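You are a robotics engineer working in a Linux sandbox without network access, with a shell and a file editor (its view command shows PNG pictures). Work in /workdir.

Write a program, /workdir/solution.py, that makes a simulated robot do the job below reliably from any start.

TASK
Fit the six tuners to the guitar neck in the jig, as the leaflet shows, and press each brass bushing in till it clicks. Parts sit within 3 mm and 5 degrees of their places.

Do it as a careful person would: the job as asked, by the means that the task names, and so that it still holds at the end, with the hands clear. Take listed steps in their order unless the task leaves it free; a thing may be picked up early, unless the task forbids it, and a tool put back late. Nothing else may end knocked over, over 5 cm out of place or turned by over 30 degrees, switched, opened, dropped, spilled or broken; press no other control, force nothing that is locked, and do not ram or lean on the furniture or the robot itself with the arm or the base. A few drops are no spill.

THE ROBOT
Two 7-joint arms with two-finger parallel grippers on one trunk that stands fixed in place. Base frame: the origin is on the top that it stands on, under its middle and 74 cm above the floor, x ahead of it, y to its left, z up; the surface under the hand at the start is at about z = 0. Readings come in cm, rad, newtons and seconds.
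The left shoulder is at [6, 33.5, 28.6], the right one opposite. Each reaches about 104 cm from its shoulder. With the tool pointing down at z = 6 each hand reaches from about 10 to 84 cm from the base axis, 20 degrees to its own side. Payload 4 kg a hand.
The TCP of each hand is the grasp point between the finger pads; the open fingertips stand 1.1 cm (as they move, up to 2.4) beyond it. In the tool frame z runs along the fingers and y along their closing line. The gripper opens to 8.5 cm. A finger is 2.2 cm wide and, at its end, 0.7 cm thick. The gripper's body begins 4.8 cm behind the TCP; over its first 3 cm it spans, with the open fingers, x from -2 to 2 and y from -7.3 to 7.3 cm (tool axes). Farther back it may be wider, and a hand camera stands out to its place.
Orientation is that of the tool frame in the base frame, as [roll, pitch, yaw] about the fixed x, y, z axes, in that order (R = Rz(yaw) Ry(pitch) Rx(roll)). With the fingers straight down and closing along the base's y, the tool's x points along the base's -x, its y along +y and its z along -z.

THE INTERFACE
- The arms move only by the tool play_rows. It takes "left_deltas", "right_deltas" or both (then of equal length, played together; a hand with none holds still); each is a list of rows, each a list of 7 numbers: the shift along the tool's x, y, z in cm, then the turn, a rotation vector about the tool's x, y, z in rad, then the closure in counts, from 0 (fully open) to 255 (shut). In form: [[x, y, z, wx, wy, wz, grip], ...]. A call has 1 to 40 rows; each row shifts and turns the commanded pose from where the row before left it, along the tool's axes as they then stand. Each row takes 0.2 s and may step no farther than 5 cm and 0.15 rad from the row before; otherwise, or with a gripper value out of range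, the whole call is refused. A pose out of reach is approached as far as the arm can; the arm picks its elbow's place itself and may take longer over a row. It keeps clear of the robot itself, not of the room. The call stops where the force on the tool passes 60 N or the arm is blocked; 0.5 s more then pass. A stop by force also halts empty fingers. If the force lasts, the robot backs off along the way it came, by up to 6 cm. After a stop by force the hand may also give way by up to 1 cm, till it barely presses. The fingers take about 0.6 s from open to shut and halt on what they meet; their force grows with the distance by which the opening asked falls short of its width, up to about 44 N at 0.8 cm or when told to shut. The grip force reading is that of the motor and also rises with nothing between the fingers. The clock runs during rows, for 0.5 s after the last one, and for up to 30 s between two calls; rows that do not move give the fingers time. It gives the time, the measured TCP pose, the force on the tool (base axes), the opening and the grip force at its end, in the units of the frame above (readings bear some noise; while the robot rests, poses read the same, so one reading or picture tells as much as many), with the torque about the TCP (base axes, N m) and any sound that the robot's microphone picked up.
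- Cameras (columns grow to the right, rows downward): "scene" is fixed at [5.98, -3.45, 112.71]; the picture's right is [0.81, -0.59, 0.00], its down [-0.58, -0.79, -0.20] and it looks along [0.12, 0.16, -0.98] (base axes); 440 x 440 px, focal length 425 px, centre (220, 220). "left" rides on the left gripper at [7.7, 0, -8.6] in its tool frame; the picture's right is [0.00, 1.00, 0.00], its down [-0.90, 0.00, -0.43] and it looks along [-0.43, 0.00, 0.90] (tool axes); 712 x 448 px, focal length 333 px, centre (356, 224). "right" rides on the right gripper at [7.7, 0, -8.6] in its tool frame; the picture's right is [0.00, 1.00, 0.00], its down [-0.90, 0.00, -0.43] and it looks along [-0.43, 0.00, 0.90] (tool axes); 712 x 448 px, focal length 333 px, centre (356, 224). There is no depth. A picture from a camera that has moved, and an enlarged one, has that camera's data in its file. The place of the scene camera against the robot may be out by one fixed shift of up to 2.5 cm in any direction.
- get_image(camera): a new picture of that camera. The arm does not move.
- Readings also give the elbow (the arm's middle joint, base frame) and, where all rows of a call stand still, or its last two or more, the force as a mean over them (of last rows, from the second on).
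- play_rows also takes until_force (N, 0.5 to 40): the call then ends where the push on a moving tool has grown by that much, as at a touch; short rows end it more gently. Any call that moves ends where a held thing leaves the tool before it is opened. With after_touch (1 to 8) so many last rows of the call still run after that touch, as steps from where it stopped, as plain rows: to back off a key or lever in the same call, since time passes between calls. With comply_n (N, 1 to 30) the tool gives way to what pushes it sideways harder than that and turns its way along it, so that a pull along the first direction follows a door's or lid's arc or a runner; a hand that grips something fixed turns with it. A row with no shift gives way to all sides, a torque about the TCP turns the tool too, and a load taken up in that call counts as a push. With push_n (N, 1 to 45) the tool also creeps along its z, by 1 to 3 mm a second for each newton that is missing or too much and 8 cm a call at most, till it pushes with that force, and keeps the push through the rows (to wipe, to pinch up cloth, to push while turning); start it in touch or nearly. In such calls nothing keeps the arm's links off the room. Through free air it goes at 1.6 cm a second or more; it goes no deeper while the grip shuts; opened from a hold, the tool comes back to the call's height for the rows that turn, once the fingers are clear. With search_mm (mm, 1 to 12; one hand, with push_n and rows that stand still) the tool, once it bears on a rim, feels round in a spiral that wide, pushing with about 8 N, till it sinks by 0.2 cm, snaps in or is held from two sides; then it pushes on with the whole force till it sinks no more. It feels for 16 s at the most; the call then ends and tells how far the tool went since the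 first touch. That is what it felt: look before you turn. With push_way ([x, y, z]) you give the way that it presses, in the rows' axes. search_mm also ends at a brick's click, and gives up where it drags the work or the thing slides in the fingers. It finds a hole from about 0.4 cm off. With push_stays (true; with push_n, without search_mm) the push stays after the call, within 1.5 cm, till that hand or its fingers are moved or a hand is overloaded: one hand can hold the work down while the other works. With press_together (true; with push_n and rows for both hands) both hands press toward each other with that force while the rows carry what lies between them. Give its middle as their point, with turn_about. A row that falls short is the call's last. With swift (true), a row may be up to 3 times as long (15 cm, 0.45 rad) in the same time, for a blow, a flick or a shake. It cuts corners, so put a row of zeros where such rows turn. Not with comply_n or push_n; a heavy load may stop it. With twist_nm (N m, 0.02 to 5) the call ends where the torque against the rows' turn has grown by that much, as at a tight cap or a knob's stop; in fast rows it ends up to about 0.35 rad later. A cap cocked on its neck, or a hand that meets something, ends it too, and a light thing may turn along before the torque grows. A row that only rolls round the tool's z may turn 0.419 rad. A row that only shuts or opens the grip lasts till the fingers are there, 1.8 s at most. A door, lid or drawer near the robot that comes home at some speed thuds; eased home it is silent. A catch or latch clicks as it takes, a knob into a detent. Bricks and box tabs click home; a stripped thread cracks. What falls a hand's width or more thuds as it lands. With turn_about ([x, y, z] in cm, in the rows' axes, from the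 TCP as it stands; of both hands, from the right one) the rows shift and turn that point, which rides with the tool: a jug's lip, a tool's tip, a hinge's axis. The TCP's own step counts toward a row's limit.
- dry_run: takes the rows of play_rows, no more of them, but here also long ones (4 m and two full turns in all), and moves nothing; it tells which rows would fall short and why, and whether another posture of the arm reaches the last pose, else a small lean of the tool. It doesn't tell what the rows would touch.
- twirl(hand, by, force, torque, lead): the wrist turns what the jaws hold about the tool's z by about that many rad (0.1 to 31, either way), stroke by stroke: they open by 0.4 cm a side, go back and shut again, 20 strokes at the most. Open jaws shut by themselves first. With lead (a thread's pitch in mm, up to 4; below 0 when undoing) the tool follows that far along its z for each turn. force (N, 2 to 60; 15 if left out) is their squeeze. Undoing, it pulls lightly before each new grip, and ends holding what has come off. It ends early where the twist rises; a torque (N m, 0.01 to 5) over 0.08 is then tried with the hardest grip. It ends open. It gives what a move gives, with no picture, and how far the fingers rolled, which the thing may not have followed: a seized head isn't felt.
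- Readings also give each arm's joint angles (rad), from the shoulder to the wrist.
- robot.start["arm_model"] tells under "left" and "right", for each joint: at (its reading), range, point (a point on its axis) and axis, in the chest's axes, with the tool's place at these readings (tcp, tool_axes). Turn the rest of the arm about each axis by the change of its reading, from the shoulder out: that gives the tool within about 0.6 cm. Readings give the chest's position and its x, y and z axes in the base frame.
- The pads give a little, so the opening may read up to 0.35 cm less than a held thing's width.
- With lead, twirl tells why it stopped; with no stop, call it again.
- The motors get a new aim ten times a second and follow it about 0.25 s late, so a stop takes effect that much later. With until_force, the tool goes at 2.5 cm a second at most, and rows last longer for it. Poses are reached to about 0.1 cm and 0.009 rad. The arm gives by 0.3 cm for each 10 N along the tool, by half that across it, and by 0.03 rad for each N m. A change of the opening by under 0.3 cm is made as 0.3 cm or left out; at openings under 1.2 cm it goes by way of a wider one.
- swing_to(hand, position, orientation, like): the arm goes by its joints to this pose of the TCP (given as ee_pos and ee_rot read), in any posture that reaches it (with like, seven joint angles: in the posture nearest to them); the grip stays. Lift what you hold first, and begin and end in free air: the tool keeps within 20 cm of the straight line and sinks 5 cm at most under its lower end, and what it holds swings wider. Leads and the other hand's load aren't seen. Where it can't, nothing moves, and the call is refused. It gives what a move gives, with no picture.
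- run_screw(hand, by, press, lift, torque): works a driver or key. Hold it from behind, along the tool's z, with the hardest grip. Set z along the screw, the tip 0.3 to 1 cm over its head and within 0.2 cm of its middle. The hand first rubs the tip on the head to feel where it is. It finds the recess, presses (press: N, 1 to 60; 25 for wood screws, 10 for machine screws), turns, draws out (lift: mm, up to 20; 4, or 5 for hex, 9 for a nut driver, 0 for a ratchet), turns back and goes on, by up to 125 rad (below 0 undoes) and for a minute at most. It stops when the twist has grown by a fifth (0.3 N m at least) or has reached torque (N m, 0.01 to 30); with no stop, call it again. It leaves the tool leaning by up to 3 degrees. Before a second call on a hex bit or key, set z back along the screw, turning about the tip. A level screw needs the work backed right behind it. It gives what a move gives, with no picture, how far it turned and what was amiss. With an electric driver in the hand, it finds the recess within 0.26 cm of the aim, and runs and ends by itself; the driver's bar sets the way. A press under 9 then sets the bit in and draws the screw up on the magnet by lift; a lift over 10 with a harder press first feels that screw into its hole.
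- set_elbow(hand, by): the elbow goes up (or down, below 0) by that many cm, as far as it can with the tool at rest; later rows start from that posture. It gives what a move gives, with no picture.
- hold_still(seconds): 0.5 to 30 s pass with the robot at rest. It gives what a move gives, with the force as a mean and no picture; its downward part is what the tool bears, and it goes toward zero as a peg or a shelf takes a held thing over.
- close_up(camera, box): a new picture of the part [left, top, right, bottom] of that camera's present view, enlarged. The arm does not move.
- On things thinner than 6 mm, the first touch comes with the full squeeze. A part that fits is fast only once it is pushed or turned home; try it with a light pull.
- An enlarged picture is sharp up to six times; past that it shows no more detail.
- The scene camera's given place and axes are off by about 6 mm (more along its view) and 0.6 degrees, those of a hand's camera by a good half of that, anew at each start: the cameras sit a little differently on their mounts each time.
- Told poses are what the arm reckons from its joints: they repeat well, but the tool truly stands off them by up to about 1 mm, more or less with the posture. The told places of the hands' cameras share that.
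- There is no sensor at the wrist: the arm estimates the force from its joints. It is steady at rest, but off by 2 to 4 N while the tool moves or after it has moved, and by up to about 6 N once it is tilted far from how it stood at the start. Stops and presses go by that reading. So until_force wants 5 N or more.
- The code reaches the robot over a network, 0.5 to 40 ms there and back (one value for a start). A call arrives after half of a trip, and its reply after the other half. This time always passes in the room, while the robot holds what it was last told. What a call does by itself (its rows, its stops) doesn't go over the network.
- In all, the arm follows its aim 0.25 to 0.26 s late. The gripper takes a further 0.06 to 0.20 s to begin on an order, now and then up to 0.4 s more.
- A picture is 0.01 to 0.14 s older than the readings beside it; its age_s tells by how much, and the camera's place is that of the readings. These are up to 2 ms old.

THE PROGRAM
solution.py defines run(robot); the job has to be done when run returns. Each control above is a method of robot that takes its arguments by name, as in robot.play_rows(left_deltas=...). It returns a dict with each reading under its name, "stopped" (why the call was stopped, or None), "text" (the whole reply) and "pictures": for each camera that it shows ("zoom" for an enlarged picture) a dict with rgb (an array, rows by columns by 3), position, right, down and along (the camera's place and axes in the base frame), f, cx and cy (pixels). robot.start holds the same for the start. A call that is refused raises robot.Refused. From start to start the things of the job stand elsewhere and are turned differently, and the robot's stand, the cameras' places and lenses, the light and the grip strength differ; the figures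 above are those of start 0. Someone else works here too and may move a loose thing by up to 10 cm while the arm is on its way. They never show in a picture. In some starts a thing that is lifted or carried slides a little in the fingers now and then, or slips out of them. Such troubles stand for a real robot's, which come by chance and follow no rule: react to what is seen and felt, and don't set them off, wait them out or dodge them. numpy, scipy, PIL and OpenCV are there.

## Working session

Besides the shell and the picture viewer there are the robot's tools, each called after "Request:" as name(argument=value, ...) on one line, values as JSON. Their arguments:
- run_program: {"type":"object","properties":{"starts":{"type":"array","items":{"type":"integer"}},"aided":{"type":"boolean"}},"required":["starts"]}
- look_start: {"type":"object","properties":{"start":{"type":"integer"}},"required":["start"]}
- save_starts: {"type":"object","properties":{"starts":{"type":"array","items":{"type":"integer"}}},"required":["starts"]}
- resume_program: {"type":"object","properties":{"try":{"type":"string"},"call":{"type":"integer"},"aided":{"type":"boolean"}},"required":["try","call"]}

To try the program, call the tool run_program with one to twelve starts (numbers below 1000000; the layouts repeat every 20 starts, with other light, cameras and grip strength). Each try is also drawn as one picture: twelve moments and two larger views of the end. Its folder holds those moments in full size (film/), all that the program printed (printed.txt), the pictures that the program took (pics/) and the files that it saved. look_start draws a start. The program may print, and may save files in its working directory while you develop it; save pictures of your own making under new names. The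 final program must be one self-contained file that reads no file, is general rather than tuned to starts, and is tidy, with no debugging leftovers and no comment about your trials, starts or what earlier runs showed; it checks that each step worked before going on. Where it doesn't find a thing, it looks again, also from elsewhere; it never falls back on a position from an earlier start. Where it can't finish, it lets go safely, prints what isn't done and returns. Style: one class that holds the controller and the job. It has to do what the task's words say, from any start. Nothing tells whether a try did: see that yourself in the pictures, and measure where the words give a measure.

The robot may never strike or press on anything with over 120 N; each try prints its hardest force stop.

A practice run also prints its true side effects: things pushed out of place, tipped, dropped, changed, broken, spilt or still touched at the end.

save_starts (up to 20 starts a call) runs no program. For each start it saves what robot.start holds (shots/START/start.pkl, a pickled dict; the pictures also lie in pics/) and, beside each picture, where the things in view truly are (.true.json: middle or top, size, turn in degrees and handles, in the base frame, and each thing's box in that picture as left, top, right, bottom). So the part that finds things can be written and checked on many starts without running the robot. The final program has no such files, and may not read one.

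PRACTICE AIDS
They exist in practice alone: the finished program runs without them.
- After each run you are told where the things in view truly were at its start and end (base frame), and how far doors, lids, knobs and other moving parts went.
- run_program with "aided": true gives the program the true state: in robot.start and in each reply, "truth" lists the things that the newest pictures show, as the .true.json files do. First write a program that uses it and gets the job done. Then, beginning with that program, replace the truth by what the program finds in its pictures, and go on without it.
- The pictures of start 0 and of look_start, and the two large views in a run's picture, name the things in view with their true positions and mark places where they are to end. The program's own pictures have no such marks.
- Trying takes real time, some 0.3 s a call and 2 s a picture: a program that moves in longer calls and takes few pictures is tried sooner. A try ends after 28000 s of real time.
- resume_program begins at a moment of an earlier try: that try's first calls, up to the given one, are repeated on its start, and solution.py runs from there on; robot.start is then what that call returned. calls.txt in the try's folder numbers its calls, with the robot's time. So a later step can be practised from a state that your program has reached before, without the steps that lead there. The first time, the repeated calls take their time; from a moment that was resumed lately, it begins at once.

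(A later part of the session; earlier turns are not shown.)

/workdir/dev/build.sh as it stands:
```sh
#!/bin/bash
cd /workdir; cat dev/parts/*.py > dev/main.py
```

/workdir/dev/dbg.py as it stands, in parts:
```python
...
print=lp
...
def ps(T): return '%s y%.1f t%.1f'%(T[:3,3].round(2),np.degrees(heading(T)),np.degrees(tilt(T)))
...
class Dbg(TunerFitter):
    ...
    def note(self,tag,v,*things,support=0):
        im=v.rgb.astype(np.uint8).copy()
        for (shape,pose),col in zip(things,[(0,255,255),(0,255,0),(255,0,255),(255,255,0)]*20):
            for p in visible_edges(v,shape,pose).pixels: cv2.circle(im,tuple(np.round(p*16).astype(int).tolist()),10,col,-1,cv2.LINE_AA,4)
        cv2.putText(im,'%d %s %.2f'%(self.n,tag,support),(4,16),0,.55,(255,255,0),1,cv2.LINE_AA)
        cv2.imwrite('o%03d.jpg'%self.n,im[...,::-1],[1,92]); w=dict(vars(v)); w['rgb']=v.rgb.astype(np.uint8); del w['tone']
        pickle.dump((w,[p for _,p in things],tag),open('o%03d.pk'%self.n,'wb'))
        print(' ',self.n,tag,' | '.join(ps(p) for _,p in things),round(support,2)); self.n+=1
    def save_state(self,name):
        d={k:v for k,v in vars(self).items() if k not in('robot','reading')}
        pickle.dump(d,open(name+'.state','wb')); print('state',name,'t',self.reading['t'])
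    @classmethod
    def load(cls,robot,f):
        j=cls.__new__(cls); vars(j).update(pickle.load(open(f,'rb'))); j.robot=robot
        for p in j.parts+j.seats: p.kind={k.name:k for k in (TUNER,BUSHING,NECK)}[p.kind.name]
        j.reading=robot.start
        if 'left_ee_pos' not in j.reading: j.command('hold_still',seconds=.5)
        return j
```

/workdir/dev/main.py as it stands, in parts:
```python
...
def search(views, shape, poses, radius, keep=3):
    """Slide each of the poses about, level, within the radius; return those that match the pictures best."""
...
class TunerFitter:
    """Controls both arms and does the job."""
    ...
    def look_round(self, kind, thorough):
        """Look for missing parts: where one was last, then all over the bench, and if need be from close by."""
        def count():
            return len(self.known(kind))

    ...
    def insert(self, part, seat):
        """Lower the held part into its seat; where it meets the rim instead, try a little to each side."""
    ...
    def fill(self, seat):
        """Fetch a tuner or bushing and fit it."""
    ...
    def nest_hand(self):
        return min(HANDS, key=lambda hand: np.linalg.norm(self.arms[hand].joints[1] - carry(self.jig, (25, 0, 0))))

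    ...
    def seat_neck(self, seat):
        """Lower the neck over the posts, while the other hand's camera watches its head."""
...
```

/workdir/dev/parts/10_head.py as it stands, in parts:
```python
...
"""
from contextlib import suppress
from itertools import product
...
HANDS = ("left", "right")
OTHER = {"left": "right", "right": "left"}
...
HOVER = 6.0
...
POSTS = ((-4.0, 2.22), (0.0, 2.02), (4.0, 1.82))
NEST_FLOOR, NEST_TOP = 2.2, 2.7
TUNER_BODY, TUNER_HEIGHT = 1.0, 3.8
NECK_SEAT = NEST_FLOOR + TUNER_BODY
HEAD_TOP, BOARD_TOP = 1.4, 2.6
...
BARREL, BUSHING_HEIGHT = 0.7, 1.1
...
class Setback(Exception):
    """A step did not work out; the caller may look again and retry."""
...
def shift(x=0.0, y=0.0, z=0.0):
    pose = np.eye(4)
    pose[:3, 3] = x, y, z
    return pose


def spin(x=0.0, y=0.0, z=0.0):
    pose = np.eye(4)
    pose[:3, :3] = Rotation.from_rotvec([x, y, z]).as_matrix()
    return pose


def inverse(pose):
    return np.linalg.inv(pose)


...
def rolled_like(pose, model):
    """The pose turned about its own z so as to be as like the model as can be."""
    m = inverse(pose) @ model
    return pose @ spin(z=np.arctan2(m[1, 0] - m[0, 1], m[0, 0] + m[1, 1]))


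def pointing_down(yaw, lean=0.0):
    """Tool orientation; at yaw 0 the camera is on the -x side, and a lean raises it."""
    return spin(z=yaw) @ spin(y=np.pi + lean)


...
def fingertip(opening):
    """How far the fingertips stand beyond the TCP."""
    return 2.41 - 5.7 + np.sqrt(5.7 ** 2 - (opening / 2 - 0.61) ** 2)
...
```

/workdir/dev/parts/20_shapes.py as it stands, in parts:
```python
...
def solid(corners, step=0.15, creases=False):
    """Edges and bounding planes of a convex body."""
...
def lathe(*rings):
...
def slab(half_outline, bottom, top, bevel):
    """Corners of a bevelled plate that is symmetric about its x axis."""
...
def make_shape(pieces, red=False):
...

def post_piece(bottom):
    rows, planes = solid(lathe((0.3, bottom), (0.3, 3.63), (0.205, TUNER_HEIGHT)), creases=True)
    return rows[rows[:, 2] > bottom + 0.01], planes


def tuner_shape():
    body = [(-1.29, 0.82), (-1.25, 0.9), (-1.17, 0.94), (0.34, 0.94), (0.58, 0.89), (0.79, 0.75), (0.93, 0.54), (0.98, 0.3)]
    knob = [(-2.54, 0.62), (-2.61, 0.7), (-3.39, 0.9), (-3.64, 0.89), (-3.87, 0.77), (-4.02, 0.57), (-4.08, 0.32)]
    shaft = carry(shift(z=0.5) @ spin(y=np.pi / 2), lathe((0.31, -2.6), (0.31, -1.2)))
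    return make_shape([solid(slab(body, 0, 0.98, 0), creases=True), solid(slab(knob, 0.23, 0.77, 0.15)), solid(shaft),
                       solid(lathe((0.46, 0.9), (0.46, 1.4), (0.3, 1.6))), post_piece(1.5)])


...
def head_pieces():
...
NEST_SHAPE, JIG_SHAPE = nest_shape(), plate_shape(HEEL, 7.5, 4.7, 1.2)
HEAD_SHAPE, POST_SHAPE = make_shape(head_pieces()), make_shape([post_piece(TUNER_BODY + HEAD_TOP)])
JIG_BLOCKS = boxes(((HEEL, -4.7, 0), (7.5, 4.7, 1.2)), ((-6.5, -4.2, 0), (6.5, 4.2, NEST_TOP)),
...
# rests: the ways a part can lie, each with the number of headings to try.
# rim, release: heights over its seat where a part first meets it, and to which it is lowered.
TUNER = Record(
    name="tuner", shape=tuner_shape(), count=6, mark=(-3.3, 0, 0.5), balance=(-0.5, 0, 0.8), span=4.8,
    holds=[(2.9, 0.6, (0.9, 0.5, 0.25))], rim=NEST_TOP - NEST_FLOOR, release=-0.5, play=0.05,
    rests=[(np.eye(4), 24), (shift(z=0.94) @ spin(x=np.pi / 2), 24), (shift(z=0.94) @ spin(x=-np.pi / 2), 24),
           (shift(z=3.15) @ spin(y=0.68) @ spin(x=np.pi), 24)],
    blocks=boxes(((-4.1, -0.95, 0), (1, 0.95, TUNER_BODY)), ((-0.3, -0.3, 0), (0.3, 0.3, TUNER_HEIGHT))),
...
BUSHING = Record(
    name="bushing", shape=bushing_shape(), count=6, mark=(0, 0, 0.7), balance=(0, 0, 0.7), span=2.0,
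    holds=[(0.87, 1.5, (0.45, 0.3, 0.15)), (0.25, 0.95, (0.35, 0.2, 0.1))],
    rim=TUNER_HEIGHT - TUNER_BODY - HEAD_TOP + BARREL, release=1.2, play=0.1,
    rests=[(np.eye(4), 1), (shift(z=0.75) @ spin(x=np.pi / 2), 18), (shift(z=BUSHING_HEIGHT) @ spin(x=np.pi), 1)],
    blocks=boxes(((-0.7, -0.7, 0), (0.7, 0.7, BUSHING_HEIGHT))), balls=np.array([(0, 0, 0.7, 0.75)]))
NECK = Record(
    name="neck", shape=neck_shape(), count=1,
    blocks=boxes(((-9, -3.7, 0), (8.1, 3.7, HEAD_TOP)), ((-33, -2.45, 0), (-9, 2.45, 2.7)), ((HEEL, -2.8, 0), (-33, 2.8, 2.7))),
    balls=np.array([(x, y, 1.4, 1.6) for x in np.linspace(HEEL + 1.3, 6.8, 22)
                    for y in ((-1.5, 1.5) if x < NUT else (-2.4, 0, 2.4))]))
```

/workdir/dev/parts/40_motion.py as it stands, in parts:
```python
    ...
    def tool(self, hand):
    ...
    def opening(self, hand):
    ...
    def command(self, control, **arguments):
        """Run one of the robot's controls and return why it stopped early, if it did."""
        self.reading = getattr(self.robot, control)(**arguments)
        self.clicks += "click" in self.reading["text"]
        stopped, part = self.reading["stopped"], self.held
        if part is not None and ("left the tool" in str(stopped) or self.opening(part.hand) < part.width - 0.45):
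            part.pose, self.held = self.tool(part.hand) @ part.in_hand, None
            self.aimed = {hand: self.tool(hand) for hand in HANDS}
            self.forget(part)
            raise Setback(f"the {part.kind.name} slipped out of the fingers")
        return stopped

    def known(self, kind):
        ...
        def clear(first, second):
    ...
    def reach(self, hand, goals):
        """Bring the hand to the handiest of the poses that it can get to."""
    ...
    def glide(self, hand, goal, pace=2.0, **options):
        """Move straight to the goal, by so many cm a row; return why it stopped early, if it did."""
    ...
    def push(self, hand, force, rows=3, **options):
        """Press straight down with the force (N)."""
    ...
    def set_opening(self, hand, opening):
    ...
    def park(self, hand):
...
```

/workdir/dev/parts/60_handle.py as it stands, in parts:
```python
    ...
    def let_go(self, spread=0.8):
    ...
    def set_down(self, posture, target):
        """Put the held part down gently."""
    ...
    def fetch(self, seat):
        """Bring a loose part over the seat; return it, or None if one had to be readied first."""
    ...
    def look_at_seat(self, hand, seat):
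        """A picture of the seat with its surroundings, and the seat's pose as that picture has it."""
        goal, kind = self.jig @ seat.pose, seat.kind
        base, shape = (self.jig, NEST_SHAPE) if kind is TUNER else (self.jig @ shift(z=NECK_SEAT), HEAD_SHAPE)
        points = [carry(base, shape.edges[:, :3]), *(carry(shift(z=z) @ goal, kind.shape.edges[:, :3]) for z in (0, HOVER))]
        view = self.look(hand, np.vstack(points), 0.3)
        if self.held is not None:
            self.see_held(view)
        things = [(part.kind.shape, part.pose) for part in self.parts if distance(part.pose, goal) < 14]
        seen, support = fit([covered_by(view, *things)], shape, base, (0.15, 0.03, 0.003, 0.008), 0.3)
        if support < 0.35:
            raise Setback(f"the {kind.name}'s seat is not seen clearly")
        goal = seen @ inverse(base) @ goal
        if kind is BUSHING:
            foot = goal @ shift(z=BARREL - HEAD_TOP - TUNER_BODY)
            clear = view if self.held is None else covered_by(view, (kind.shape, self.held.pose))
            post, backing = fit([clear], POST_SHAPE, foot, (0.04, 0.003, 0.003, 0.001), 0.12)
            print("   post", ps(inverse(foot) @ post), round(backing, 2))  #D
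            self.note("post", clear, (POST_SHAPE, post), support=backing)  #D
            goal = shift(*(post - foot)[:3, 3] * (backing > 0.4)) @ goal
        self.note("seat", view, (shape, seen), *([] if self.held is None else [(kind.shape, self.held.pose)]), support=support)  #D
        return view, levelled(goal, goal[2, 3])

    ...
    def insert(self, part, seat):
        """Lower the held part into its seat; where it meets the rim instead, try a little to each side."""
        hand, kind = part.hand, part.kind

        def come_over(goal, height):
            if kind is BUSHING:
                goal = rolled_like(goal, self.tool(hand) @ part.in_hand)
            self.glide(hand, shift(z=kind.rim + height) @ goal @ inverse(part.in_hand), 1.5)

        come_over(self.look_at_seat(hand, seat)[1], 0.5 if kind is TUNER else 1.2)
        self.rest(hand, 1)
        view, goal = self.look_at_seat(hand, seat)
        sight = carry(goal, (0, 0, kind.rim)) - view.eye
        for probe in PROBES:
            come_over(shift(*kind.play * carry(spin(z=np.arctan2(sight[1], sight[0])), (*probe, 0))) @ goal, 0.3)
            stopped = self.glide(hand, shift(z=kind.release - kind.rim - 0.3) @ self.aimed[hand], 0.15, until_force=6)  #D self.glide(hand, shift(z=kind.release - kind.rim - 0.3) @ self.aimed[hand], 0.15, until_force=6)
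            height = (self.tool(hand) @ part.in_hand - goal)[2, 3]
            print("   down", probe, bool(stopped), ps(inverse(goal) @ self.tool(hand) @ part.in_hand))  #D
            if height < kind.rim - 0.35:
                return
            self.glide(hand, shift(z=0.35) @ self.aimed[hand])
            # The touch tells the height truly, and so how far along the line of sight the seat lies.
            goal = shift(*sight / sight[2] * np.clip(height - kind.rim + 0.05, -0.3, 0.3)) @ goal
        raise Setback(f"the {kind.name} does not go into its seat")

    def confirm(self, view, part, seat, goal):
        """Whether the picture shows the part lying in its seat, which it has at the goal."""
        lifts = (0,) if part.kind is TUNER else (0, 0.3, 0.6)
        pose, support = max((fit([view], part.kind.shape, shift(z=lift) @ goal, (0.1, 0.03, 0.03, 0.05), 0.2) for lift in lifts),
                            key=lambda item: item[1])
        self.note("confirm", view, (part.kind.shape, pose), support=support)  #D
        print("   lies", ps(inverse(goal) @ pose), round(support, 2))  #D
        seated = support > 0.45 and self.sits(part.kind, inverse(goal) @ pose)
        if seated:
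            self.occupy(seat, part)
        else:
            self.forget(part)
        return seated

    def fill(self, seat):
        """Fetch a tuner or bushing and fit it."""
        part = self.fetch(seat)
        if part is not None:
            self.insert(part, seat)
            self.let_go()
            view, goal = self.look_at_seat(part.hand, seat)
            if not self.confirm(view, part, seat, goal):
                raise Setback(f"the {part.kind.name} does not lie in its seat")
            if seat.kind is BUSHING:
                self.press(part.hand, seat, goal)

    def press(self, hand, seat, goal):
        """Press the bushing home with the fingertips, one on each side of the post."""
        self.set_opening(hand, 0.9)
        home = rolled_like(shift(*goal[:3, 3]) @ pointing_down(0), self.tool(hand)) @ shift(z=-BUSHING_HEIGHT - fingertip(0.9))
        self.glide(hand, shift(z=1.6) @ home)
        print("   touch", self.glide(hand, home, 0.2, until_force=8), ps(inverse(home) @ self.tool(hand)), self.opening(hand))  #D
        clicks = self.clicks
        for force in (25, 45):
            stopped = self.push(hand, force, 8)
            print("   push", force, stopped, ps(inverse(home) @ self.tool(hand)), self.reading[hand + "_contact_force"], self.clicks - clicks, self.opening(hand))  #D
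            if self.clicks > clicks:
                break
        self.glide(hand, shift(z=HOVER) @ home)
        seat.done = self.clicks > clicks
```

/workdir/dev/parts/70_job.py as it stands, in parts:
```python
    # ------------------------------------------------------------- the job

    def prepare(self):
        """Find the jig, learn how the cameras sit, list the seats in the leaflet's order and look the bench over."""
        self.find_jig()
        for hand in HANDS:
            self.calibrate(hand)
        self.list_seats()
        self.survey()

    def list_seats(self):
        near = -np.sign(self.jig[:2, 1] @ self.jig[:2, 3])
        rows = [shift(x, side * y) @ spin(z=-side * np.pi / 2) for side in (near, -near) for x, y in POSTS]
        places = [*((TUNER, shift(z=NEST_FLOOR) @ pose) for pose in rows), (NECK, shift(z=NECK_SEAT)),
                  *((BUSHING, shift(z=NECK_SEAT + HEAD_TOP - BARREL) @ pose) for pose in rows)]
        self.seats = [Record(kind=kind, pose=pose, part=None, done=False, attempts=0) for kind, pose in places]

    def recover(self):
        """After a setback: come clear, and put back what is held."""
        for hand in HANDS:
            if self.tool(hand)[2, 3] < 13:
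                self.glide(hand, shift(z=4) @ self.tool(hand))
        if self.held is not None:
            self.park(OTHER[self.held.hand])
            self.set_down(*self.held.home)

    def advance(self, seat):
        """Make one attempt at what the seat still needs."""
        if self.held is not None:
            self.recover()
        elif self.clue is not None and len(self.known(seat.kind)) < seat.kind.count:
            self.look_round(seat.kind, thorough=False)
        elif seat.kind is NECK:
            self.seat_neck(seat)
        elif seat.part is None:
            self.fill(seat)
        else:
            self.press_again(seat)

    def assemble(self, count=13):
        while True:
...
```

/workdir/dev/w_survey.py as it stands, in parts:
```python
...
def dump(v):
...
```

```bash
cd /workdir; cat runs/025_start0/log.txt; cd runs/025_start0; python ../../dev/sheet.py /tmp/s.png 3 0.7 o0*.jpg; tail -12 calls.txt
```

```text
neck [32.15 20.99  3.2 ] y90.0 t0.0 True 0
tuner [34.37 16.99  2.2 ] y180.0 t0.0 True 1
tuner [34.17 20.99  2.2 ] y180.0 t0.0 True 1
tuner [30.33 24.99  2.2 ] y-0.0 t0.0 True 1
tuner [29.93 16.99  2.2 ] y-0.0 t0.0 True 1
bushing [ 22.11 -19.97  -0.  ] y-0.0 t0.0 False 0
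bushing [ 26.63 -12.54   3.11] y-94.3 t89.3 False 0
bushing [ 25.91 -20.32  -0.  ] y0.0 t0.0 False 0
tuner [30.13 20.99  2.2 ] y-0.0 t0.0 True 1
bushing [14.04  1.57  0.73] y0.3 t166.5 False 0
tuner [33.97 24.99  2.2 ] y180.0 t0.0 True 1
bushing [ 26.7  -12.     0.75] y-91.8 t90.0 False 0
bushing [47.15 25.97  0.  ] y-0.0 t0.0 False 0
plan bushing [47.15 25.97  0.  ] y-0.0 t0.0 left 0.28 [0.   0.   2.83] y-105.0 t0.0 drop 0.0 t 481
  73 examine [47.13 25.95  0.  ] y-0.0 t0.0 0.8
  74 near [47.12 25.95  0.  ] y-0.0 t0.0 0.79
  grip 1.48 [0.01 0.01 0.01] y-0.0 t0.2
   held [ 0.01 -0.02 -0.46] y0.0 t2.6 0.58 0.77
   post [-0.01  0.05 -0.  ] y-0.0 t0.0 0.79
  75 post [29.88 17.08  2.19] y0.4 t0.1 0.79
  76 seat [32.08 21.04  3.2 ] y90.4 t0.1 | [29.87 16.92 10.63] y0.0 t2.5 0.75
   held [ 0.   -0.02  0.  ] y0.0 t0.1 0.74 0.76
   post [-0.02  0.04 -0.  ] y0.0 t0.0 0.73
  77 post [29.89 17.04  2.2 ] y0.4 t0.0 0.73
  78 seat [32.1  21.02  3.2 ] y90.4 t0.1 | [29.86 17.04  7.21] y0.1 t0.3 0.75
   down (0, 0) True [ 0.03 -0.09  1.77] y-0.3 t0.2
   down (0, 0) False [0.08 0.01 1.22] y-0.3 t0.2
   post [-0.    0.03 -0.  ] y-0.0 t0.0 0.77
  79 post [29.91 17.07  2.15] y0.4 t0.3 0.77
  80 seat [32.1  21.06  3.17] y90.4 t0.3 0.74
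  81 confirm [29.88 16.96  3.86] y0.6 t1.0 0.62
   lies [-0.03 -0.11  0.01] y0.2 t1.0 0.62
   touch None [ 0.02  0.07 -0.11] y-0.1 t0.1 0.8
   push 25 None [0.05 0.09 0.03] y0.0 t0.1 [-3.5, 2.9, 26.5] 0 0.8
   push 45 None [0.05 0.1  0.04] y0.0 t0.1 [-4.8, 3.8, 44.9] 0 0.84
state b2 t 515.6
318 500.5 s play_rows
319 502.7 s play_rows
320 503.8 s play_rows
321 504.9 s play_rows
322 505.7 s play_rows
323 505.7 s close_up
324 506.9 s play_rows
325 507.9 s play_rows
326 510.0 s play_rows
327 512.1 s play_rows
328 514.3 s play_rows
329 515.6 s play_rows
```

View /tmp/s.png

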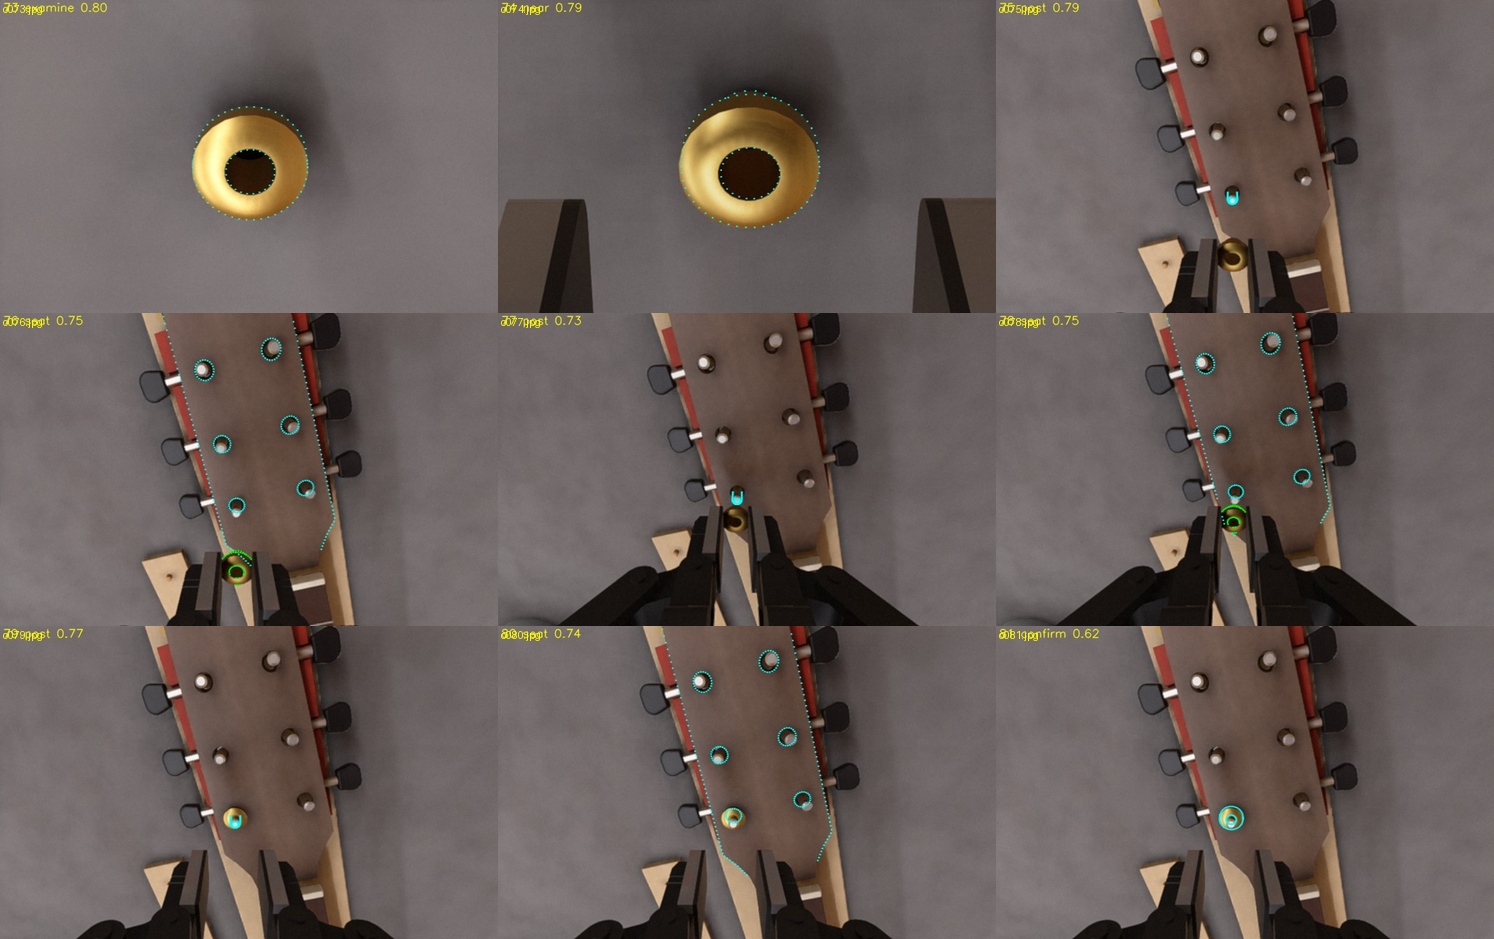

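```bash
cd /workdir; cat >> dev/dbg.py <<'E'
    verbose=False
    def command(self,control,**a):
        try: return super().command(control,**a)
        finally:
            t=self.reading['text']
            if self.verbose: print('   >>',control,{k:v for k,v in a.items() if 'deltas' not in k},[l for l in t.split('\n') if not l.startswith(('right_','left_j','left_el','chest','left_ee_rot'))])
            else:
                extra=[l for l in t.split('\n') if not l.startswith(('right_','left_','chest','t:'))]
                extra=[l for l in extra if any(w in l.lower() for w in('sound','heard','click','thud','crack'))]
                if extra: print('   >>',control,extra)
E
cat > solution.py <<'E'
import sys
sys.path.insert(0,'/workdir/dev')
from dbg import *
def run(robot):
    j=Dbg.load(robot,'/workdir/runs/024_start0/b1.state')
    j.verbose=True
    j.fill(j.seats[7]); j.save_state('b2')
    print(list(j.reading))
E
```

```text
(no output)
```

Request:
resume_program(try="024_start0", call=300)

```text
start 0: the program ran to its end; ended at 516 s after 29 calls; force stops 0; side effects: none; picture: runs/026_start0/film.png
truly, at the start (base frame, cm): fretted guitar neck middle [44.2, -10.2, 1.4], turned -92.0 degrees; tuner middle [47.7, 37.3, 1.9], turned -159.0 degrees; tuner middle [26.2, 37.3, 1.9], turned 131.0 degrees; tuner middle [38.1, 39.3, 1.9], turned 45.0 degrees; tuner middle [58.3, 26.9, 1.9], turned -90.0 degrees; tuner middle [38.9, 31.6, 1.9], turned 60.0 degrees; tuner middle [42.8, 51.0, 1.9], turned 9.0 degrees; brass bushing middle [53.4, 22.9, 0.6], turned 84.0 degrees; brass bushing middle [26.1, -20.3, 0.6], turned 69.0 degrees; brass bushing middle [26.0, -12.1, 0.7], turned 88.0 degrees; fret wire carton middle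 [65.2, 60.0, 4.2], turned -88.0 degrees; nut blanks carton middle [65.2, 42.0, 4.2], turned -93.0 degrees; leaflet middle [66.2, -0.3, 13.3], turned -91.0 degrees
truly, at the end (base frame, cm): fretted guitar neck middle [32.2, -3.7, 4.5], turned -90.0 degrees; tuner middle [36.0, 17.0, 3.9], turned 91.0 degrees; tuner middle [28.6, 20.9, 3.9], turned -90.0 degrees; tuner middle [28.8, 24.9, 3.9], turned -90.0 degrees; tuner middle [35.7, 21.0, 3.9], turned 90.0 degrees; tuner middle [28.4, 16.9, 3.9], turned -90.0 degrees; tuner middle [35.5, 25.0, 3.9], turned 91.0 degrees; brass bushing middle [29.9, 16.9, 4.4], turned 87.0 degrees; brass bushing middle [22.3, -19.9, 0.6], turned 104.0 degrees; brass bushing middle [18.8, -13.4, 0.6], turned -64.0 degrees; brass bushing middle [26.1, -20.3, 0.6], turned 69.0 degrees; brass bushing middle [26.0, -12.1, 0.7], turned 88.0 degrees; brass bushing middle [14.2, 1.5, 0.6], turned -88.0 degrees; leaflet middle [66.2, -0.3, 13.3], turned -91.0 degrees; nut blanks carton middle [65.2, 42.0, 4.2], turned -93.0 degrees
state b2 t 515.6
```

```bash
cd /workdir; tail -32 runs/026_start0/log.txt | cut -c1-600
```

```text
   >> play_rows {} ['t: 495.5', 'left_ee_pos: [29.9, 17.1, 10.0]', 'left_contact_force: [0.0, 0.2, 0.2]', 'left_torque: [-0.12, 0.13, 0.1]', 'left_opening: 1.48', 'left_finger_force: 43.9', "left joints allow a turn about the tool's z of: [6.283, -2.793]"]
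   >> play_rows {} ['t: 496.2', 'left_ee_pos: [29.9, 17.1, 10.02]', 'left_contact_force: [-0.1, 0.2, 0.2]', 'left_mean force: [-0.12, 0.24, 0.23]', 'left_torque: [-0.12, 0.11, 0.11]', 'left_opening: 1.48', 'left_finger_force: 43.7', "left joints allow a turn about the tool's z of: [6.283, -2.793]"]
   held [-0.01 -0.01 -0.01] y-0.0 t0.0 0.8 0.81
   post [-0.02  0.05 -0.  ] y-0.0 t0.0 0.71
  77 post [29.9  17.05  2.2 ] y0.4 t0.2 0.71
  78 seat [32.11 21.01  3.21] y90.4 t0.2 | [29.89 17.04  7.17] y-0.0 t0.2 0.73
   >> play_rows {} ['t: 497.1', 'left_ee_pos: [29.86, 17.12, 9.17]', 'left_contact_force: [0.2, 0.8, 0.8]', 'left_torque: [-0.16, 0.15, 0.04]', 'left_opening: 1.48', 'left_finger_force: 43.2', "left joints allow a turn about the tool's z of: [6.283, -2.618]"]
   >> play_rows {'until_force': 6} ['t: 499.0', 'left_ee_pos: [29.94, 17.08, 8.58]', 'left_contact_force: [0.1, 0.0, 1.4]', 'left_torque: [0.02, 0.01, -0.08]', 'left_opening: 1.48', 'left_finger_force: 43.7', "left joints allow a turn about the tool's z of: [6.283, -2.618]", "stopped in row 7 (left hand): the force on the tool changed by as much as was asked; the commanded pose now lies on the row's line, as far along as the tool got"]
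   down (0, 0) True [ 0.03 -0.02  1.83] y-0.5 t0.2
   >> play_rows {} ['t: 499.8', 'left_ee_pos: [29.93, 17.08, 8.88]', 'left_contact_force: [0.0, -0.3, -0.6]', 'left_torque: [-0.06, 0.04, -0.21]', 'left_opening: 1.48', 'left_finger_force: 43.5', "left joints allow a turn about the tool's z of: [6.283, -2.618]"]
   >> play_rows {} ['t: 500.5', 'left_ee_pos: [29.84, 17.0, 8.89]', 'left_contact_force: [0.1, 0.3, -0.7]', 'left_torque: [-0.17, 0.06, -0.16]', 'left_opening: 1.48', 'left_finger_force: 43.9', "left joints allow a turn about the tool's z of: [6.283, -2.618]"]
   >> play_rows {'until_force': 6} ['t: 502.6', 'left_ee_pos: [29.89, 17.0, 7.67]', 'left_contact_force: [-1.3, 0.9, 0.5]', 'left_torque: [-0.25, -0.15, -0.02]', 'left_opening: 1.48', 'left_finger_force: 43.9', "left joints allow a turn about the tool's z of: [6.283, -2.443]"]
   down (0, 0) False [0.01 0.03 1.14] y-0.4 t0.2
   >> play_rows {} ['t: 503.8', 'left_ee_pos: [29.89, 17.0, 7.67]', 'left_contact_force: [-1.3, 1.1, 0.6]', 'left_mean force: [-1.28, 1.0, 0.57]', 'left_torque: [-0.25, -0.16, -0.03]', 'left_opening: 2.32', 'left_finger_force: 0.0', "left joints allow a turn about the tool's z of: [6.283, -2.443]"]
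   >> play_rows {} ['t: 504.9', 'left_ee_pos: [29.86, 17.01, 12.27]', 'left_contact_force: [0.1, 1.3, -0.4]', 'left_torque: [-0.23, 0.0, 0.02]', 'left_opening: 2.32', 'left_finger_force: 0.1', "left joints allow a turn about the tool's z of: [6.283, -2.793]"]
   >> play_rows {} ['t: 505.7', 'left_ee_pos: [29.86, 17.02, 12.23]', 'left_contact_force: [0.1, 1.3, -0.4]', 'left_mean force: [0.05, 1.29, -0.45]', 'left_torque: [-0.23, 0.0, 0.02]', 'left_opening: 2.32', 'left_finger_force: 0.0', "left joints allow a turn about the tool's z of: [6.283, -2.793]"]
   post [ 0.    0.02 -0.  ] y-0.0 t0.0 0.69
  79 post [29.92 17.06  2.13] y0.4 t0.3 0.69
  80 seat [32.1  21.05  3.16] y90.4 t0.3 0.72
  81 confirm [29.88 16.95  3.84] y0.4 t1.3 0.59
   lies [-0.04 -0.1   0.01] y-0.1 t1.3 0.59
   >> play_rows {} ['t: 506.9', 'left_ee_pos: [29.86, 17.02, 12.22]', 'left_contact_force: [0.0, 1.3, -0.5]', 'left_mean force: [0.05, 1.28, -0.45]', 'left_torque: [-0.23, 0.0, 0.02]', 'left_opening: 0.88', 'left_finger_force: 0.1', "left joints allow a turn about the tool's z of: [6.283, -2.793]"]
   >> play_rows {} ['t: 507.9', 'left_ee_pos: [29.92, 17.13, 8.91]', 'left_contact_force: [-1.3, 1.6, 0.8]', 'left_torque: [-0.26, -0.16, 0.03]', 'left_opening: 0.88', 'left_finger_force: 0.0', "left joints allow a turn about the tool's z of: [6.283, -2.618]"]
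   >> play_rows {'until_force': 8} ['t: 510.0', 'left_ee_pos: [29.97, 17.06, 7.46]', 'left_contact_force: [-0.3, 1.5, 4.3]', 'left_torque: [-0.16, 0.06, 0.1]', 'left_opening: 0.88', 'left_finger_force: 0.0', "left joints allow a turn about the tool's z of: [6.283, -2.443]"]
   touch None [ 0.02  0.05 -0.12] y0.0 t0.1 0.88
   >> play_rows {'push_n': 25, 'push_way': [1.0842021724855044e-19, 0.0015926529164868282, 0.9999987317275395]} ['t: 512.2', 'left_ee_pos: [29.98, 17.06, 7.32]', 'left_contact_force: [-3.4, 3.2, 26.6]', 'left_mean force: [-2.41, 2.34, 22.75]', 'left_torque: [0.0, 0.13, 0.14]', 'left_opening: 0.92', 'left_finger_force: 1.9', "left joints allow a turn about the tool's z of: [6.283, -2.443]", 'heard: snap']
   push 25 None [0.03 0.06 0.02] y0.0 t0.1 [-3.4, 3.2, 26.6] 0 0.92
   >> play_rows {'push_n': 45, 'push_way': [1.0842021724855044e-19, 0.0015926529164868282, 0.9999987317275395]} ['t: 514.3', 'left_ee_pos: [30.0, 17.05, 7.3]', 'left_contact_force: [-4.7, 4.1, 45.1]', 'left_mean force: [-4.65, 4.01, 43.5]', 'left_torque: [0.04, 0.25, 0.1]', 'left_opening: 0.96', 'left_finger_force: 3.2', "left joints allow a turn about the tool's z of: [6.283, -2.443]"]
   push 45 None [0.02 0.08 0.04] y0.0 t0.1 [-4.7, 4.1, 45.1] 0 0.96
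   >> play_rows {} ['t: 515.6', 'left_ee_pos: [29.82, 17.08, 11.75]', 'left_contact_force: [0.0, -0.8, -1.0]', 'left_torque: [0.12, 0.07, -0.16]', 'left_opening: 0.88', 'left_finger_force: 0.0', "left joints allow a turn about the tool's z of: [6.283, -2.793]"]
state b2 t 515.6
['stopped', 'text', 't', 'left_ee_pos', 'left_ee_rot', 'left_contact_force', 'left_torque', 'left_opening', 'left_finger_force', 'left_joint angles', 'left_elbow', 'right_ee_pos', 'right_ee_rot', 'right_contact_force', 'right_torque', 'right_opening', 'right_finger_force', 'right_joint angles', 'right_elbow', "left joints allow a turn about the tool's z of", 'chest position', 'chest axes', 'pictures']
```

```bash
cd /workdir; ls runs; for r in runs/00[1-4]*; do echo $r; ls $r/pics | grep png | head -40 | tr '\n' ' '; done
```

```text
002_start1
003_start0
004_start0
005_start0
006_start0
007_start0
008_start0
009_start0
009_start5
010_start0
010_start5
011_start0
012_start0
013_start0
014_start0
015_start0
016_start0
017_start0
018_start0
019_start0
019_start1
019_start2
019_start3
019_start4
019_start5
019_start6
019_start7
019_start8
019_start9
020_start1
021_start1
021_start10
021_start11
021_start12
021_start16
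021_start2
021_start5
021_start6
021_start8
022_start0
023_start0
024_start0
025_start0
026_start0
runs/002_start1
000_left.png 000_right.png 000_scene.png runs/003_start0
000_left.png 000_right.png 000_scene.png 002_right.png 004_right.png 005_zoom.png 006_zoom.png runs/004_start0
000_left.png 000_right.png 000_scene.png 002_right.png 003_zoom.png 004_right.png 
```

```bash
cd /workdir; python dev/sheet.py /tmp/s.png 2 1.0 runs/003_start0/pics/005_zoom.png runs/003_start0/pics/006_zoom.png runs/004_start0/pics/003_zoom.png runs/004_start0/pics/002_right.png
```

```text
(no output)
```

View /tmp/s.png

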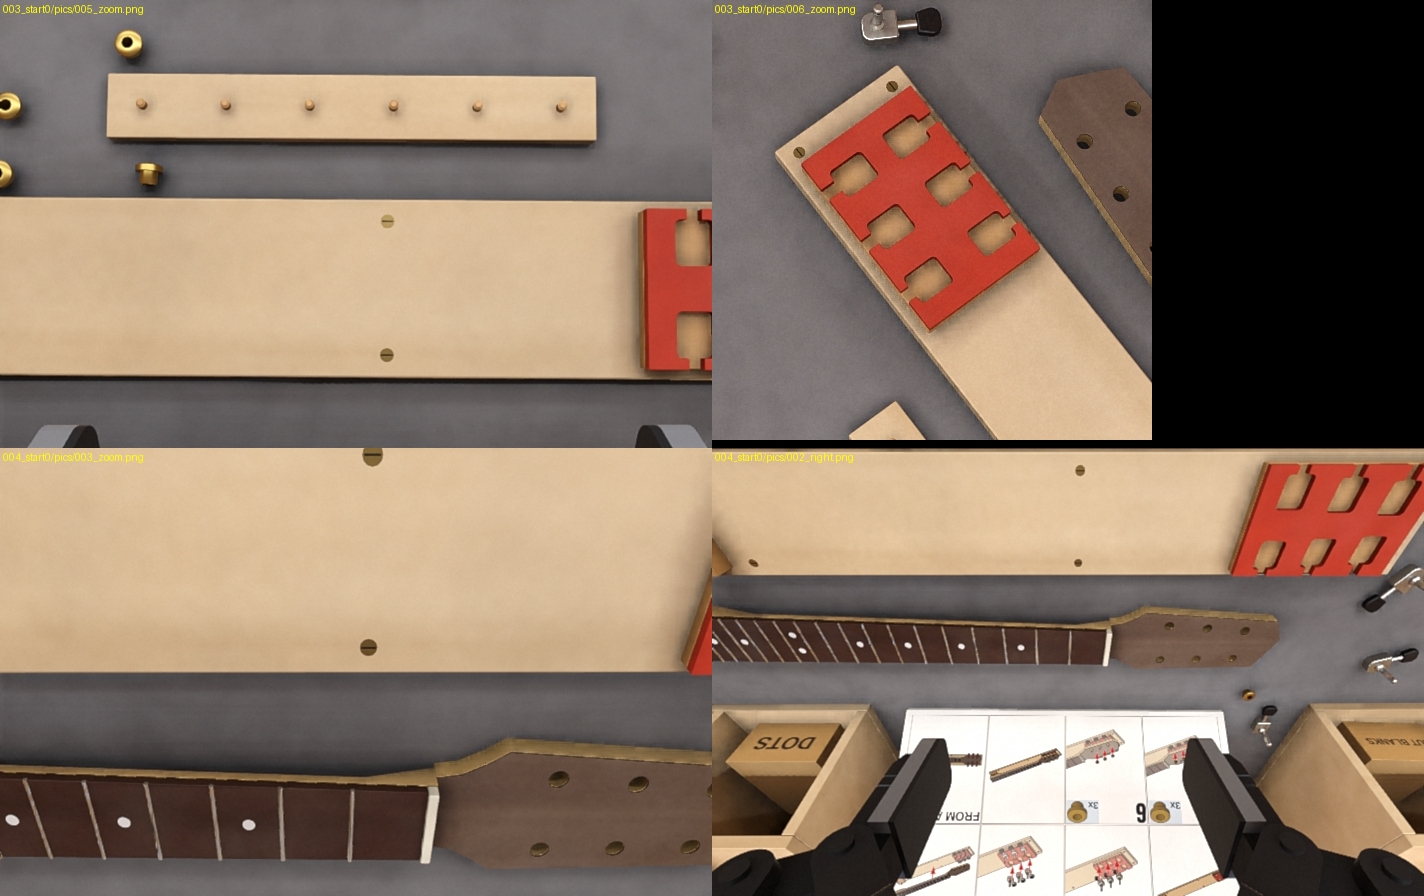

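```bash
cd /workdir; python - <<'E'
def sub(p,a,b):
    p='dev/parts/'+p; s=open(p).read(); assert s.count(a)==1,(p,a,s.count(a)); open(p,'w').write(s.replace(a,b))
def cut(p,a,b,new=''):
    p='dev/parts/'+p; s=open(p).read(); i=s.index(a); j=s.index(b,i) if b else len(s); open(p,'w').write(s[:i]+new+s[j:])
open('dev/ed.py','w').write('''
def sub(p,a,b):
    p='/workdir/dev/parts/'+p; s=open(p).read(); assert s.count(a)==1,(p,a,s.count(a)); open(p,'w').write(s.replace(a,b))
def cut(p,a,b,new=''):
    p='/workdir/dev/parts/'+p; s=open(p).read(); assert s.count(a)==1,(p,a,s.count(a)); i=s.index(a); j=s.index(b,i) if b else len(s); open(p,'w').write(s[:i]+new+s[j:])
''')
sub('40_motion.py','''self.clicks += "click" in self.reading["text"]''','''self.clicks += bool(re.search("heard:.*(snap|click)", self.reading["text"]))''')
sub('10_head.py','from contextlib import','import re\nfrom contextlib import')
cut('60_handle.py','''        if kind is BUSHING:
            foot =''','''        self.note("seat"''')
sub('20_shapes.py','HEAD_SHAPE, POST_SHAPE = make_shape(head_pieces()), make_shape([post_piece(TUNER_BODY + HEAD_TOP)])','HEAD_SHAPE = make_shape(head_pieces())')
cut('20_shapes.py','def post_piece','def tuner_shape')
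sub('20_shapes.py','''                       solid(lathe((0.46, 0.9), (0.46, 1.4), (0.3, 1.6))), post_piece(1.5)])''','''                       solid(lathe((0.46, 0.9), (0.46, 1.4), (0.3, 1.6))), (post[post[:, 2] > 1.51], planes)])''')
sub('20_shapes.py','''    return make_shape([solid(slab(body''','''    post, planes = solid(lathe((0.3, 1.5), (0.3, 3.63), (0.205, TUNER_HEIGHT)), creases=True)
    return make_shape([solid(slab(body''')
sub('20_shapes.py','release=-0.5, play=0.05,','release=-0.5, play=0.05, force=6,')
sub('20_shapes.py','release=1.2, play=0.1,','release=1.0, play=0.1, force=11,')
sub('20_shapes.py','# rim, release: heights over its seat where a part first meets it, and to which it is lowered.','# rim, release: heights over its seat where a part first meets it, and to which it is lowered.\n# play, force: how far off its seat it still goes in, and the push (N) at which it counts as stuck.')
cut('60_handle.py','''            stopped = self.glide(hand, shift(z=kind.release''','''    def confirm''','''            self.glide(hand, shift(z=kind.release - kind.rim - 0.3) @ self.aimed[hand], 0.15, until_force=kind.force)
            height = (self.tool(hand) @ part.in_hand - goal)[2, 3]
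            print("   down", probe, bool(self.reading["stopped"]), ps(inverse(goal) @ self.tool(hand) @ part.in_hand))  #D
            if height < (kind.rim + max(kind.release, -0.2)) / 2:
                return
            self.glide(hand, shift(z=kind.rim + 0.3 - height) @ self.aimed[hand])
            if kind is TUNER:
                # The touch tells the rim's true height, and so how far along the line of sight it lies.
                goal = shift(*sight / sight[2] * np.clip(height - kind.rim + 0.05, -0.3, 0.3)) @ goal
        raise Setback(f"the {kind.name} does not go into its seat")

''')
cut('60_handle.py','    def fill(self, seat):',None,'''    def fill(self, seat):
        """Fetch a tuner or bushing and fit it."""
        part = self.fetch(seat)
        if part is not None:
            self.insert(part, seat)
            self.let_go()
            self.finish(part.hand, part, seat)

    def revisit(self, seat):
        """Come back to a bushing that lies in its seat but has not clicked."""
        hand = self.nest_hand()
        self.park(OTHER[hand])
        self.set_opening(hand, 2.3)
        above = shift(z=HOVER + 2) @ self.jig @ seat.pose
        self.reach(hand, [above @ pointing_down(k * np.pi / 6) for k in range(12)])
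        self.finish(hand, seat.part, seat)

    def finish(self, hand, part, seat):
        """Check that the part under the hand lies in its seat, and if it is a bushing, press it."""
        view, goal = self.look_at_seat(hand, seat)
        if not self.confirm(view, part, seat, goal):
            raise Setback(f"the {part.kind.name} does not lie in its seat")
        if seat.kind is BUSHING:
            self.press(hand, seat, goal)

    def press(self, hand, seat, goal):
        """Press the bushing with the fingertips, one on each side of the post, till it clicks."""
        self.set_opening(hand, 0.9)
        home = rolled_like(shift(z=BUSHING_HEIGHT + fingertip(0.9)) @ goal @ pointing_down(0), self.tool(hand))
        clicks = self.clicks
        self.glide(hand, shift(z=1.6) @ home)
        self.glide(hand, home, 0.2, until_force=8)
        print("   touch", ps(inverse(home) @ self.tool(hand)), self.opening(hand))  #D
        for force in (28, 45):
            if self.clicks == clicks and (self.tool(hand) - home)[2, 3] < 0.8:
                self.push(hand, force, 6)
                print("   push", force, ps(inverse(home) @ self.tool(hand)), self.reading[hand + "_contact_force"], self.clicks - clicks, self.opening(hand))  #D
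        seat.done = self.clicks > clicks
        self.glide(hand, shift(z=4.5) @ self.aimed[hand])
        if not seat.done:
            raise Setback("the bushing has not clicked")

''')
open('dev/parts/70_job.py','w').write('''    # ------------------------------------------------------------- the job

    def list_seats(self):
        """The places to fill, in the leaflet's order."""
        near = -np.sign(self.jig[:2, 1] @ self.jig[:2, 3])
        rows = [(f"{row} row, place {k + 1}", shift(x, side * y) @ spin(z=-side * np.pi / 2))
                for row, side in (("near", near), ("far", -near)) for k, (x, y) in enumerate(POSTS)]
        steps = ((TUNER, NEST_FLOOR, rows), (NECK, NECK_SEAT, [("on the jig", np.eye(4))]),
                 (BUSHING, NECK_SEAT + HEAD_TOP - BARREL, rows))
        self.seats = [Record(kind=kind, name=name, pose=shift(z=z) @ pose, part=None, done=False, attempts=0)
                      for kind, z, places in steps for name, pose in places]

    def attempt(self, step, *arguments):
        """Run a step and return whether it went through; after a setback, come clear."""
        try:
            step(*arguments)
            return True
        except (Setback, self.robot.Refused) as reason:
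            print(f"Setback: {reason}.")
            print("     at", self.reading["t"])  #D
        with suppress(Setback, self.robot.Refused):
            self.recover()
        return False

    def recover(self):
        """Lift the hands off the work, and put back what is held."""
        for hand in HANDS:
            if self.tool(hand)[2, 3] < 13:
                self.glide(hand, shift(z=4) @ self.tool(hand))
        if self.held is not None:
            self.park(OTHER[self.held.hand])
            self.set_down(*self.held.home)

    def prepare(self):
        """Find the jig, learn how the cameras sit and look the bench over; return whether that worked."""
        steps = (self.find_jig,), (self.calibrate, "left"), (self.calibrate, "right"), (self.list_seats,), (self.survey,)
        return all(any(self.attempt(*step) for _ in range(3)) for step in steps)

    def advance(self, seat):
        """Make one attempt at what the seat still needs."""
        if self.held is not None:
            self.recover()
        elif self.clue is not None and len(self.known(seat.kind)) < seat.kind.count:
            self.look_round(seat.kind, thorough=False)
        elif seat.kind is NECK:
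            self.seat_neck(seat)
        elif seat.part is None:
            self.fill(seat)
        else:
            self.revisit(seat)

    def assemble(self):
        while True:
            seat = next((seat for seat in self.seats if not seat.done), None)
            if seat is None or seat.attempts == 20:
                return
            seat.attempts += 1
            self.checkpoint()  #D
            self.attempt(self.advance, seat)

    def put_away(self):
        """Lower what is still held till it rests on something, and let it go."""
        if self.held is not None:
            hand = self.held.hand
            self.glide(hand, shift(z=-self.tool(hand)[2, 3]) @ self.aimed[hand], 0.5, until_force=6)
            self.let_go()

    def do_job(self):
        if self.prepare():
            self.assemble()
        self.attempt(self.put_away)
        for hand in HANDS:
            self.attempt(self.park, hand)
        missing = [f"{seat.kind.name} ({seat.name})" for seat in self.seats if not seat.done]
        if self.seats and not missing:
            print("The job is done.")
        else:
            print("Not done:", ", ".join(missing) or "the whole job")


def run(robot):
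    TunerFitter(robot).do_job()
''')
E
cat dev/build.sh
python - <<'E'
p='/workdir/dev/dbg.py'; s=open(p).read()
s=s.replace("""pickle.dump(d,open(name+'.state','wb')); print('state',name,'t',self.reading['t'])""","""pickle.dump(d,open(name+'.state','wb')); print('  state',name,'t',self.reading['t'])
    def checkpoint(self): self.save_state('t%04d'%self.reading['t'])""")
s=s.replace("""                extra=[l for l in t.split('\\n') if not l.startswith(('right_','left_','chest','t:'))]
                extra=[l for l in extra if any(w in l.lower() for w in('sound','heard','click','thud','crack'))]
""","""                extra=[l for l in t.split('\\n') if l.startswith('heard') or l.startswith('stopped') and 'as was asked' not in l]
""")
open(p,'w').write(s)
E
sh dev/build.sh
cat > dev/wrap_full.py <<'E'
import sys
sys.path.insert(0,'/workdir/dev')
from dbg import *
def run(robot):
    j=Dbg(robot); j.do_job(); j.checkpoint()
E
cp dev/wrap_full.py solution.py; python -c "import sys; sys.path.insert(0,'dev'); import main"
```

```text
#!/bin/bash
cd /workdir; cat dev/parts/*.py > dev/main.py
```

Request:
run_program(starts=[0,2])

```text
start 0: the program ran to its end; ended at 787 s after 555 calls; force stops 0; side effects: none; picture: runs/027_start0/film.png
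truly, at the start (base frame, cm): fretted guitar neck middle [44.2, -10.2, 1.4], turned -92.0 degrees; tuner middle [47.7, 37.3, 1.9], turned -159.0 degrees; tuner middle [26.2, 37.3, 1.9], turned 131.0 degrees; tuner middle [38.1, 39.3, 1.9], turned 45.0 degrees; tuner middle [58.3, 26.9, 1.9], turned -90.0 degrees; tuner middle [38.9, 31.6, 1.9], turned 60.0 degrees; tuner middle [42.8, 51.0, 1.9], turned 9.0 degrees; brass bushing middle [53.4, 22.9, 0.6], turned 84.0 degrees; brass bushing middle [26.1, -20.3, 0.6], turned 69.0 degrees; brass bushing middle [26.0, -12.1, 0.7], turned 88.0 degrees; fret wire carton middle [65.2, 60.0, 4.2], turned -88.0 degrees; nut blanks carton middle [65.2, 42.0, 4.2], turned -93.0 degrees; leaflet middle [66.2, -0.3, 13.3], turned -91.0 degrees
truly, at the end (base frame, cm): fretted guitar neck middle [32.2, -3.5, 4.9], turned -90.0 degrees; tuner middle [36.0, 17.1, 3.9], turned 90.0 degrees; tuner middle [28.6, 20.9, 3.9], turned -90.0 degrees; tuner middle [28.8, 25.0, 3.9], turned -90.0 degrees; tuner middle [35.8, 21.0, 3.9], turned 90.0 degrees; tuner middle [28.4, 17.1, 4.5], turned -90.0 degrees; tuner middle [35.6, 25.0, 3.9], turned 90.0 degrees; brass bushing middle [53.5, 22.9, 0.6], turned 81.0 degrees; brass bushing middle [22.3, -19.9, 0.6], turned 104.0 degrees; brass bushing middle [30.2, 21.0, 5.6], turned -7.0 degrees; brass bushing middle [26.1, -20.3, 0.6], turned 69.0 degrees; brass bushing middle [26.0, -12.1, 0.7], turned 88.0 degrees; brass bushing middle [29.9, 17.1, 4.9], turned -79.0 degrees
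Setback: the tuner lies otherwise than was thought.
Setback: the neck slipped out of the fingers.
Setback: the bushing's seat is not seen clearly.
Setback: the bushing does not go into its seat.
Setback: the bushing lies otherwise than was thought.
Setback: the bushing has not clicked.
Setback: the bushing does not lie in its seat.
Setback: the bushing's seat is not seen clearly.
Setback: the bushing's seat is not seen clearly.
Setback: the bushing's seat is not seen clearly.
Setback: the bushing's seat is not seen clearly.
Setback: the bushing's seat is not seen clearly.
Setback: the bushing's seat is not seen clearly.
Setback: the bushing's seat is not seen clearly.
Setback: the bushing's seat is not seen clearly.
Setback: the bushing does not lie in its seat.
Setback: the bushing's seat is not seen clearly.
Setback: the bushing's seat is not seen clearly.
Setback: the bushing's seat is not seen clearly.
Setback: the bushing's seat is not seen clearly.
Not done: bushing (near row, place 2), bushing (near row, place 3), bushing (far row, place 1), bushing (far row, place 2), bushing (far row, place 3)

start 2: the program ran to its end; ended at 825 s after 541 calls; force stops 0; side effects: none; picture: runs/027_start2/film.png
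truly, at the start (base frame, cm): fretted guitar neck middle [64.0, -20.3, 1.4], turned -42.0 degrees; tuner middle [30.2, 16.6, 1.9], turned -4.0 degrees; tuner middle [16.4, 13.4, 1.9], turned -151.0 degrees; tuner middle [22.0, -8.3, 1.9], turned -19.0 degrees; tuner middle [16.6, 1.8, 1.9], turned 32.0 degrees; tuner middle [17.5, -13.0, 1.9], turned -49.0 degrees; tuner middle [26.1, 22.9, 1.9], turned 9.0 degrees; brass bushing middle [35.0, -34.7, 0.6], turned -133.0 degrees; brass bushing middle [25.7, -33.6, 0.6], turned -33.0 degrees; brass bushing middle [58.5, -23.2, 0.6], turned -24.0 degrees; brass bushing middle [23.4, -19.4, 0.6], turned -148.0 degrees; brass bushing middle [27.1, -25.1, 0.6], turned 72.0 degrees; brass bushing middle [33.4, -29.0, 0.6], turned -180.0 degrees; leaflet middle [65.3, 5.2, 13.3], turned -49.0 degrees
truly, at the end (base frame, cm): fretted guitar neck middle [46.5, -22.3, 4.5], turned -45.0 degrees; tuner middle [34.7, -5.0, 3.9], turned 135.0 degrees; tuner middle [31.7, -2.3, 3.9], turned 135.0 degrees; tuner middle [29.3, -10.4, 3.9], turned -46.0 degrees; tuner middle [23.9, -4.5, 3.9], turned -45.0 degrees; tuner middle [26.6, -7.4, 3.9], turned -45.0 degrees; tuner middle [28.7, 0.4, 3.9], turned 135.0 degrees; brass bushing middle [30.6, -3.5, 4.4], turned -97.0 degrees; brass bushing middle [33.6, -6.2, 4.4], turned -37.0 degrees; brass bushing middle [27.6, -0.8, 4.4], turned 139.0 degrees; brass bushing middle [30.4, -9.3, 4.4], turned -103.0 degrees; brass bushing middle [27.7, -6.4, 4.4], turned 126.0 degrees; brass bushing middle [25.0, -3.4, 4.4], turned 127.0 degrees; fret wire carton middle [24.9, 46.1, 4.2], turned -43.0 degrees
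Setback: the tuner slipped out of the fingers.
Setback: the tuner slipped out of the fingers.
The job is done.
```

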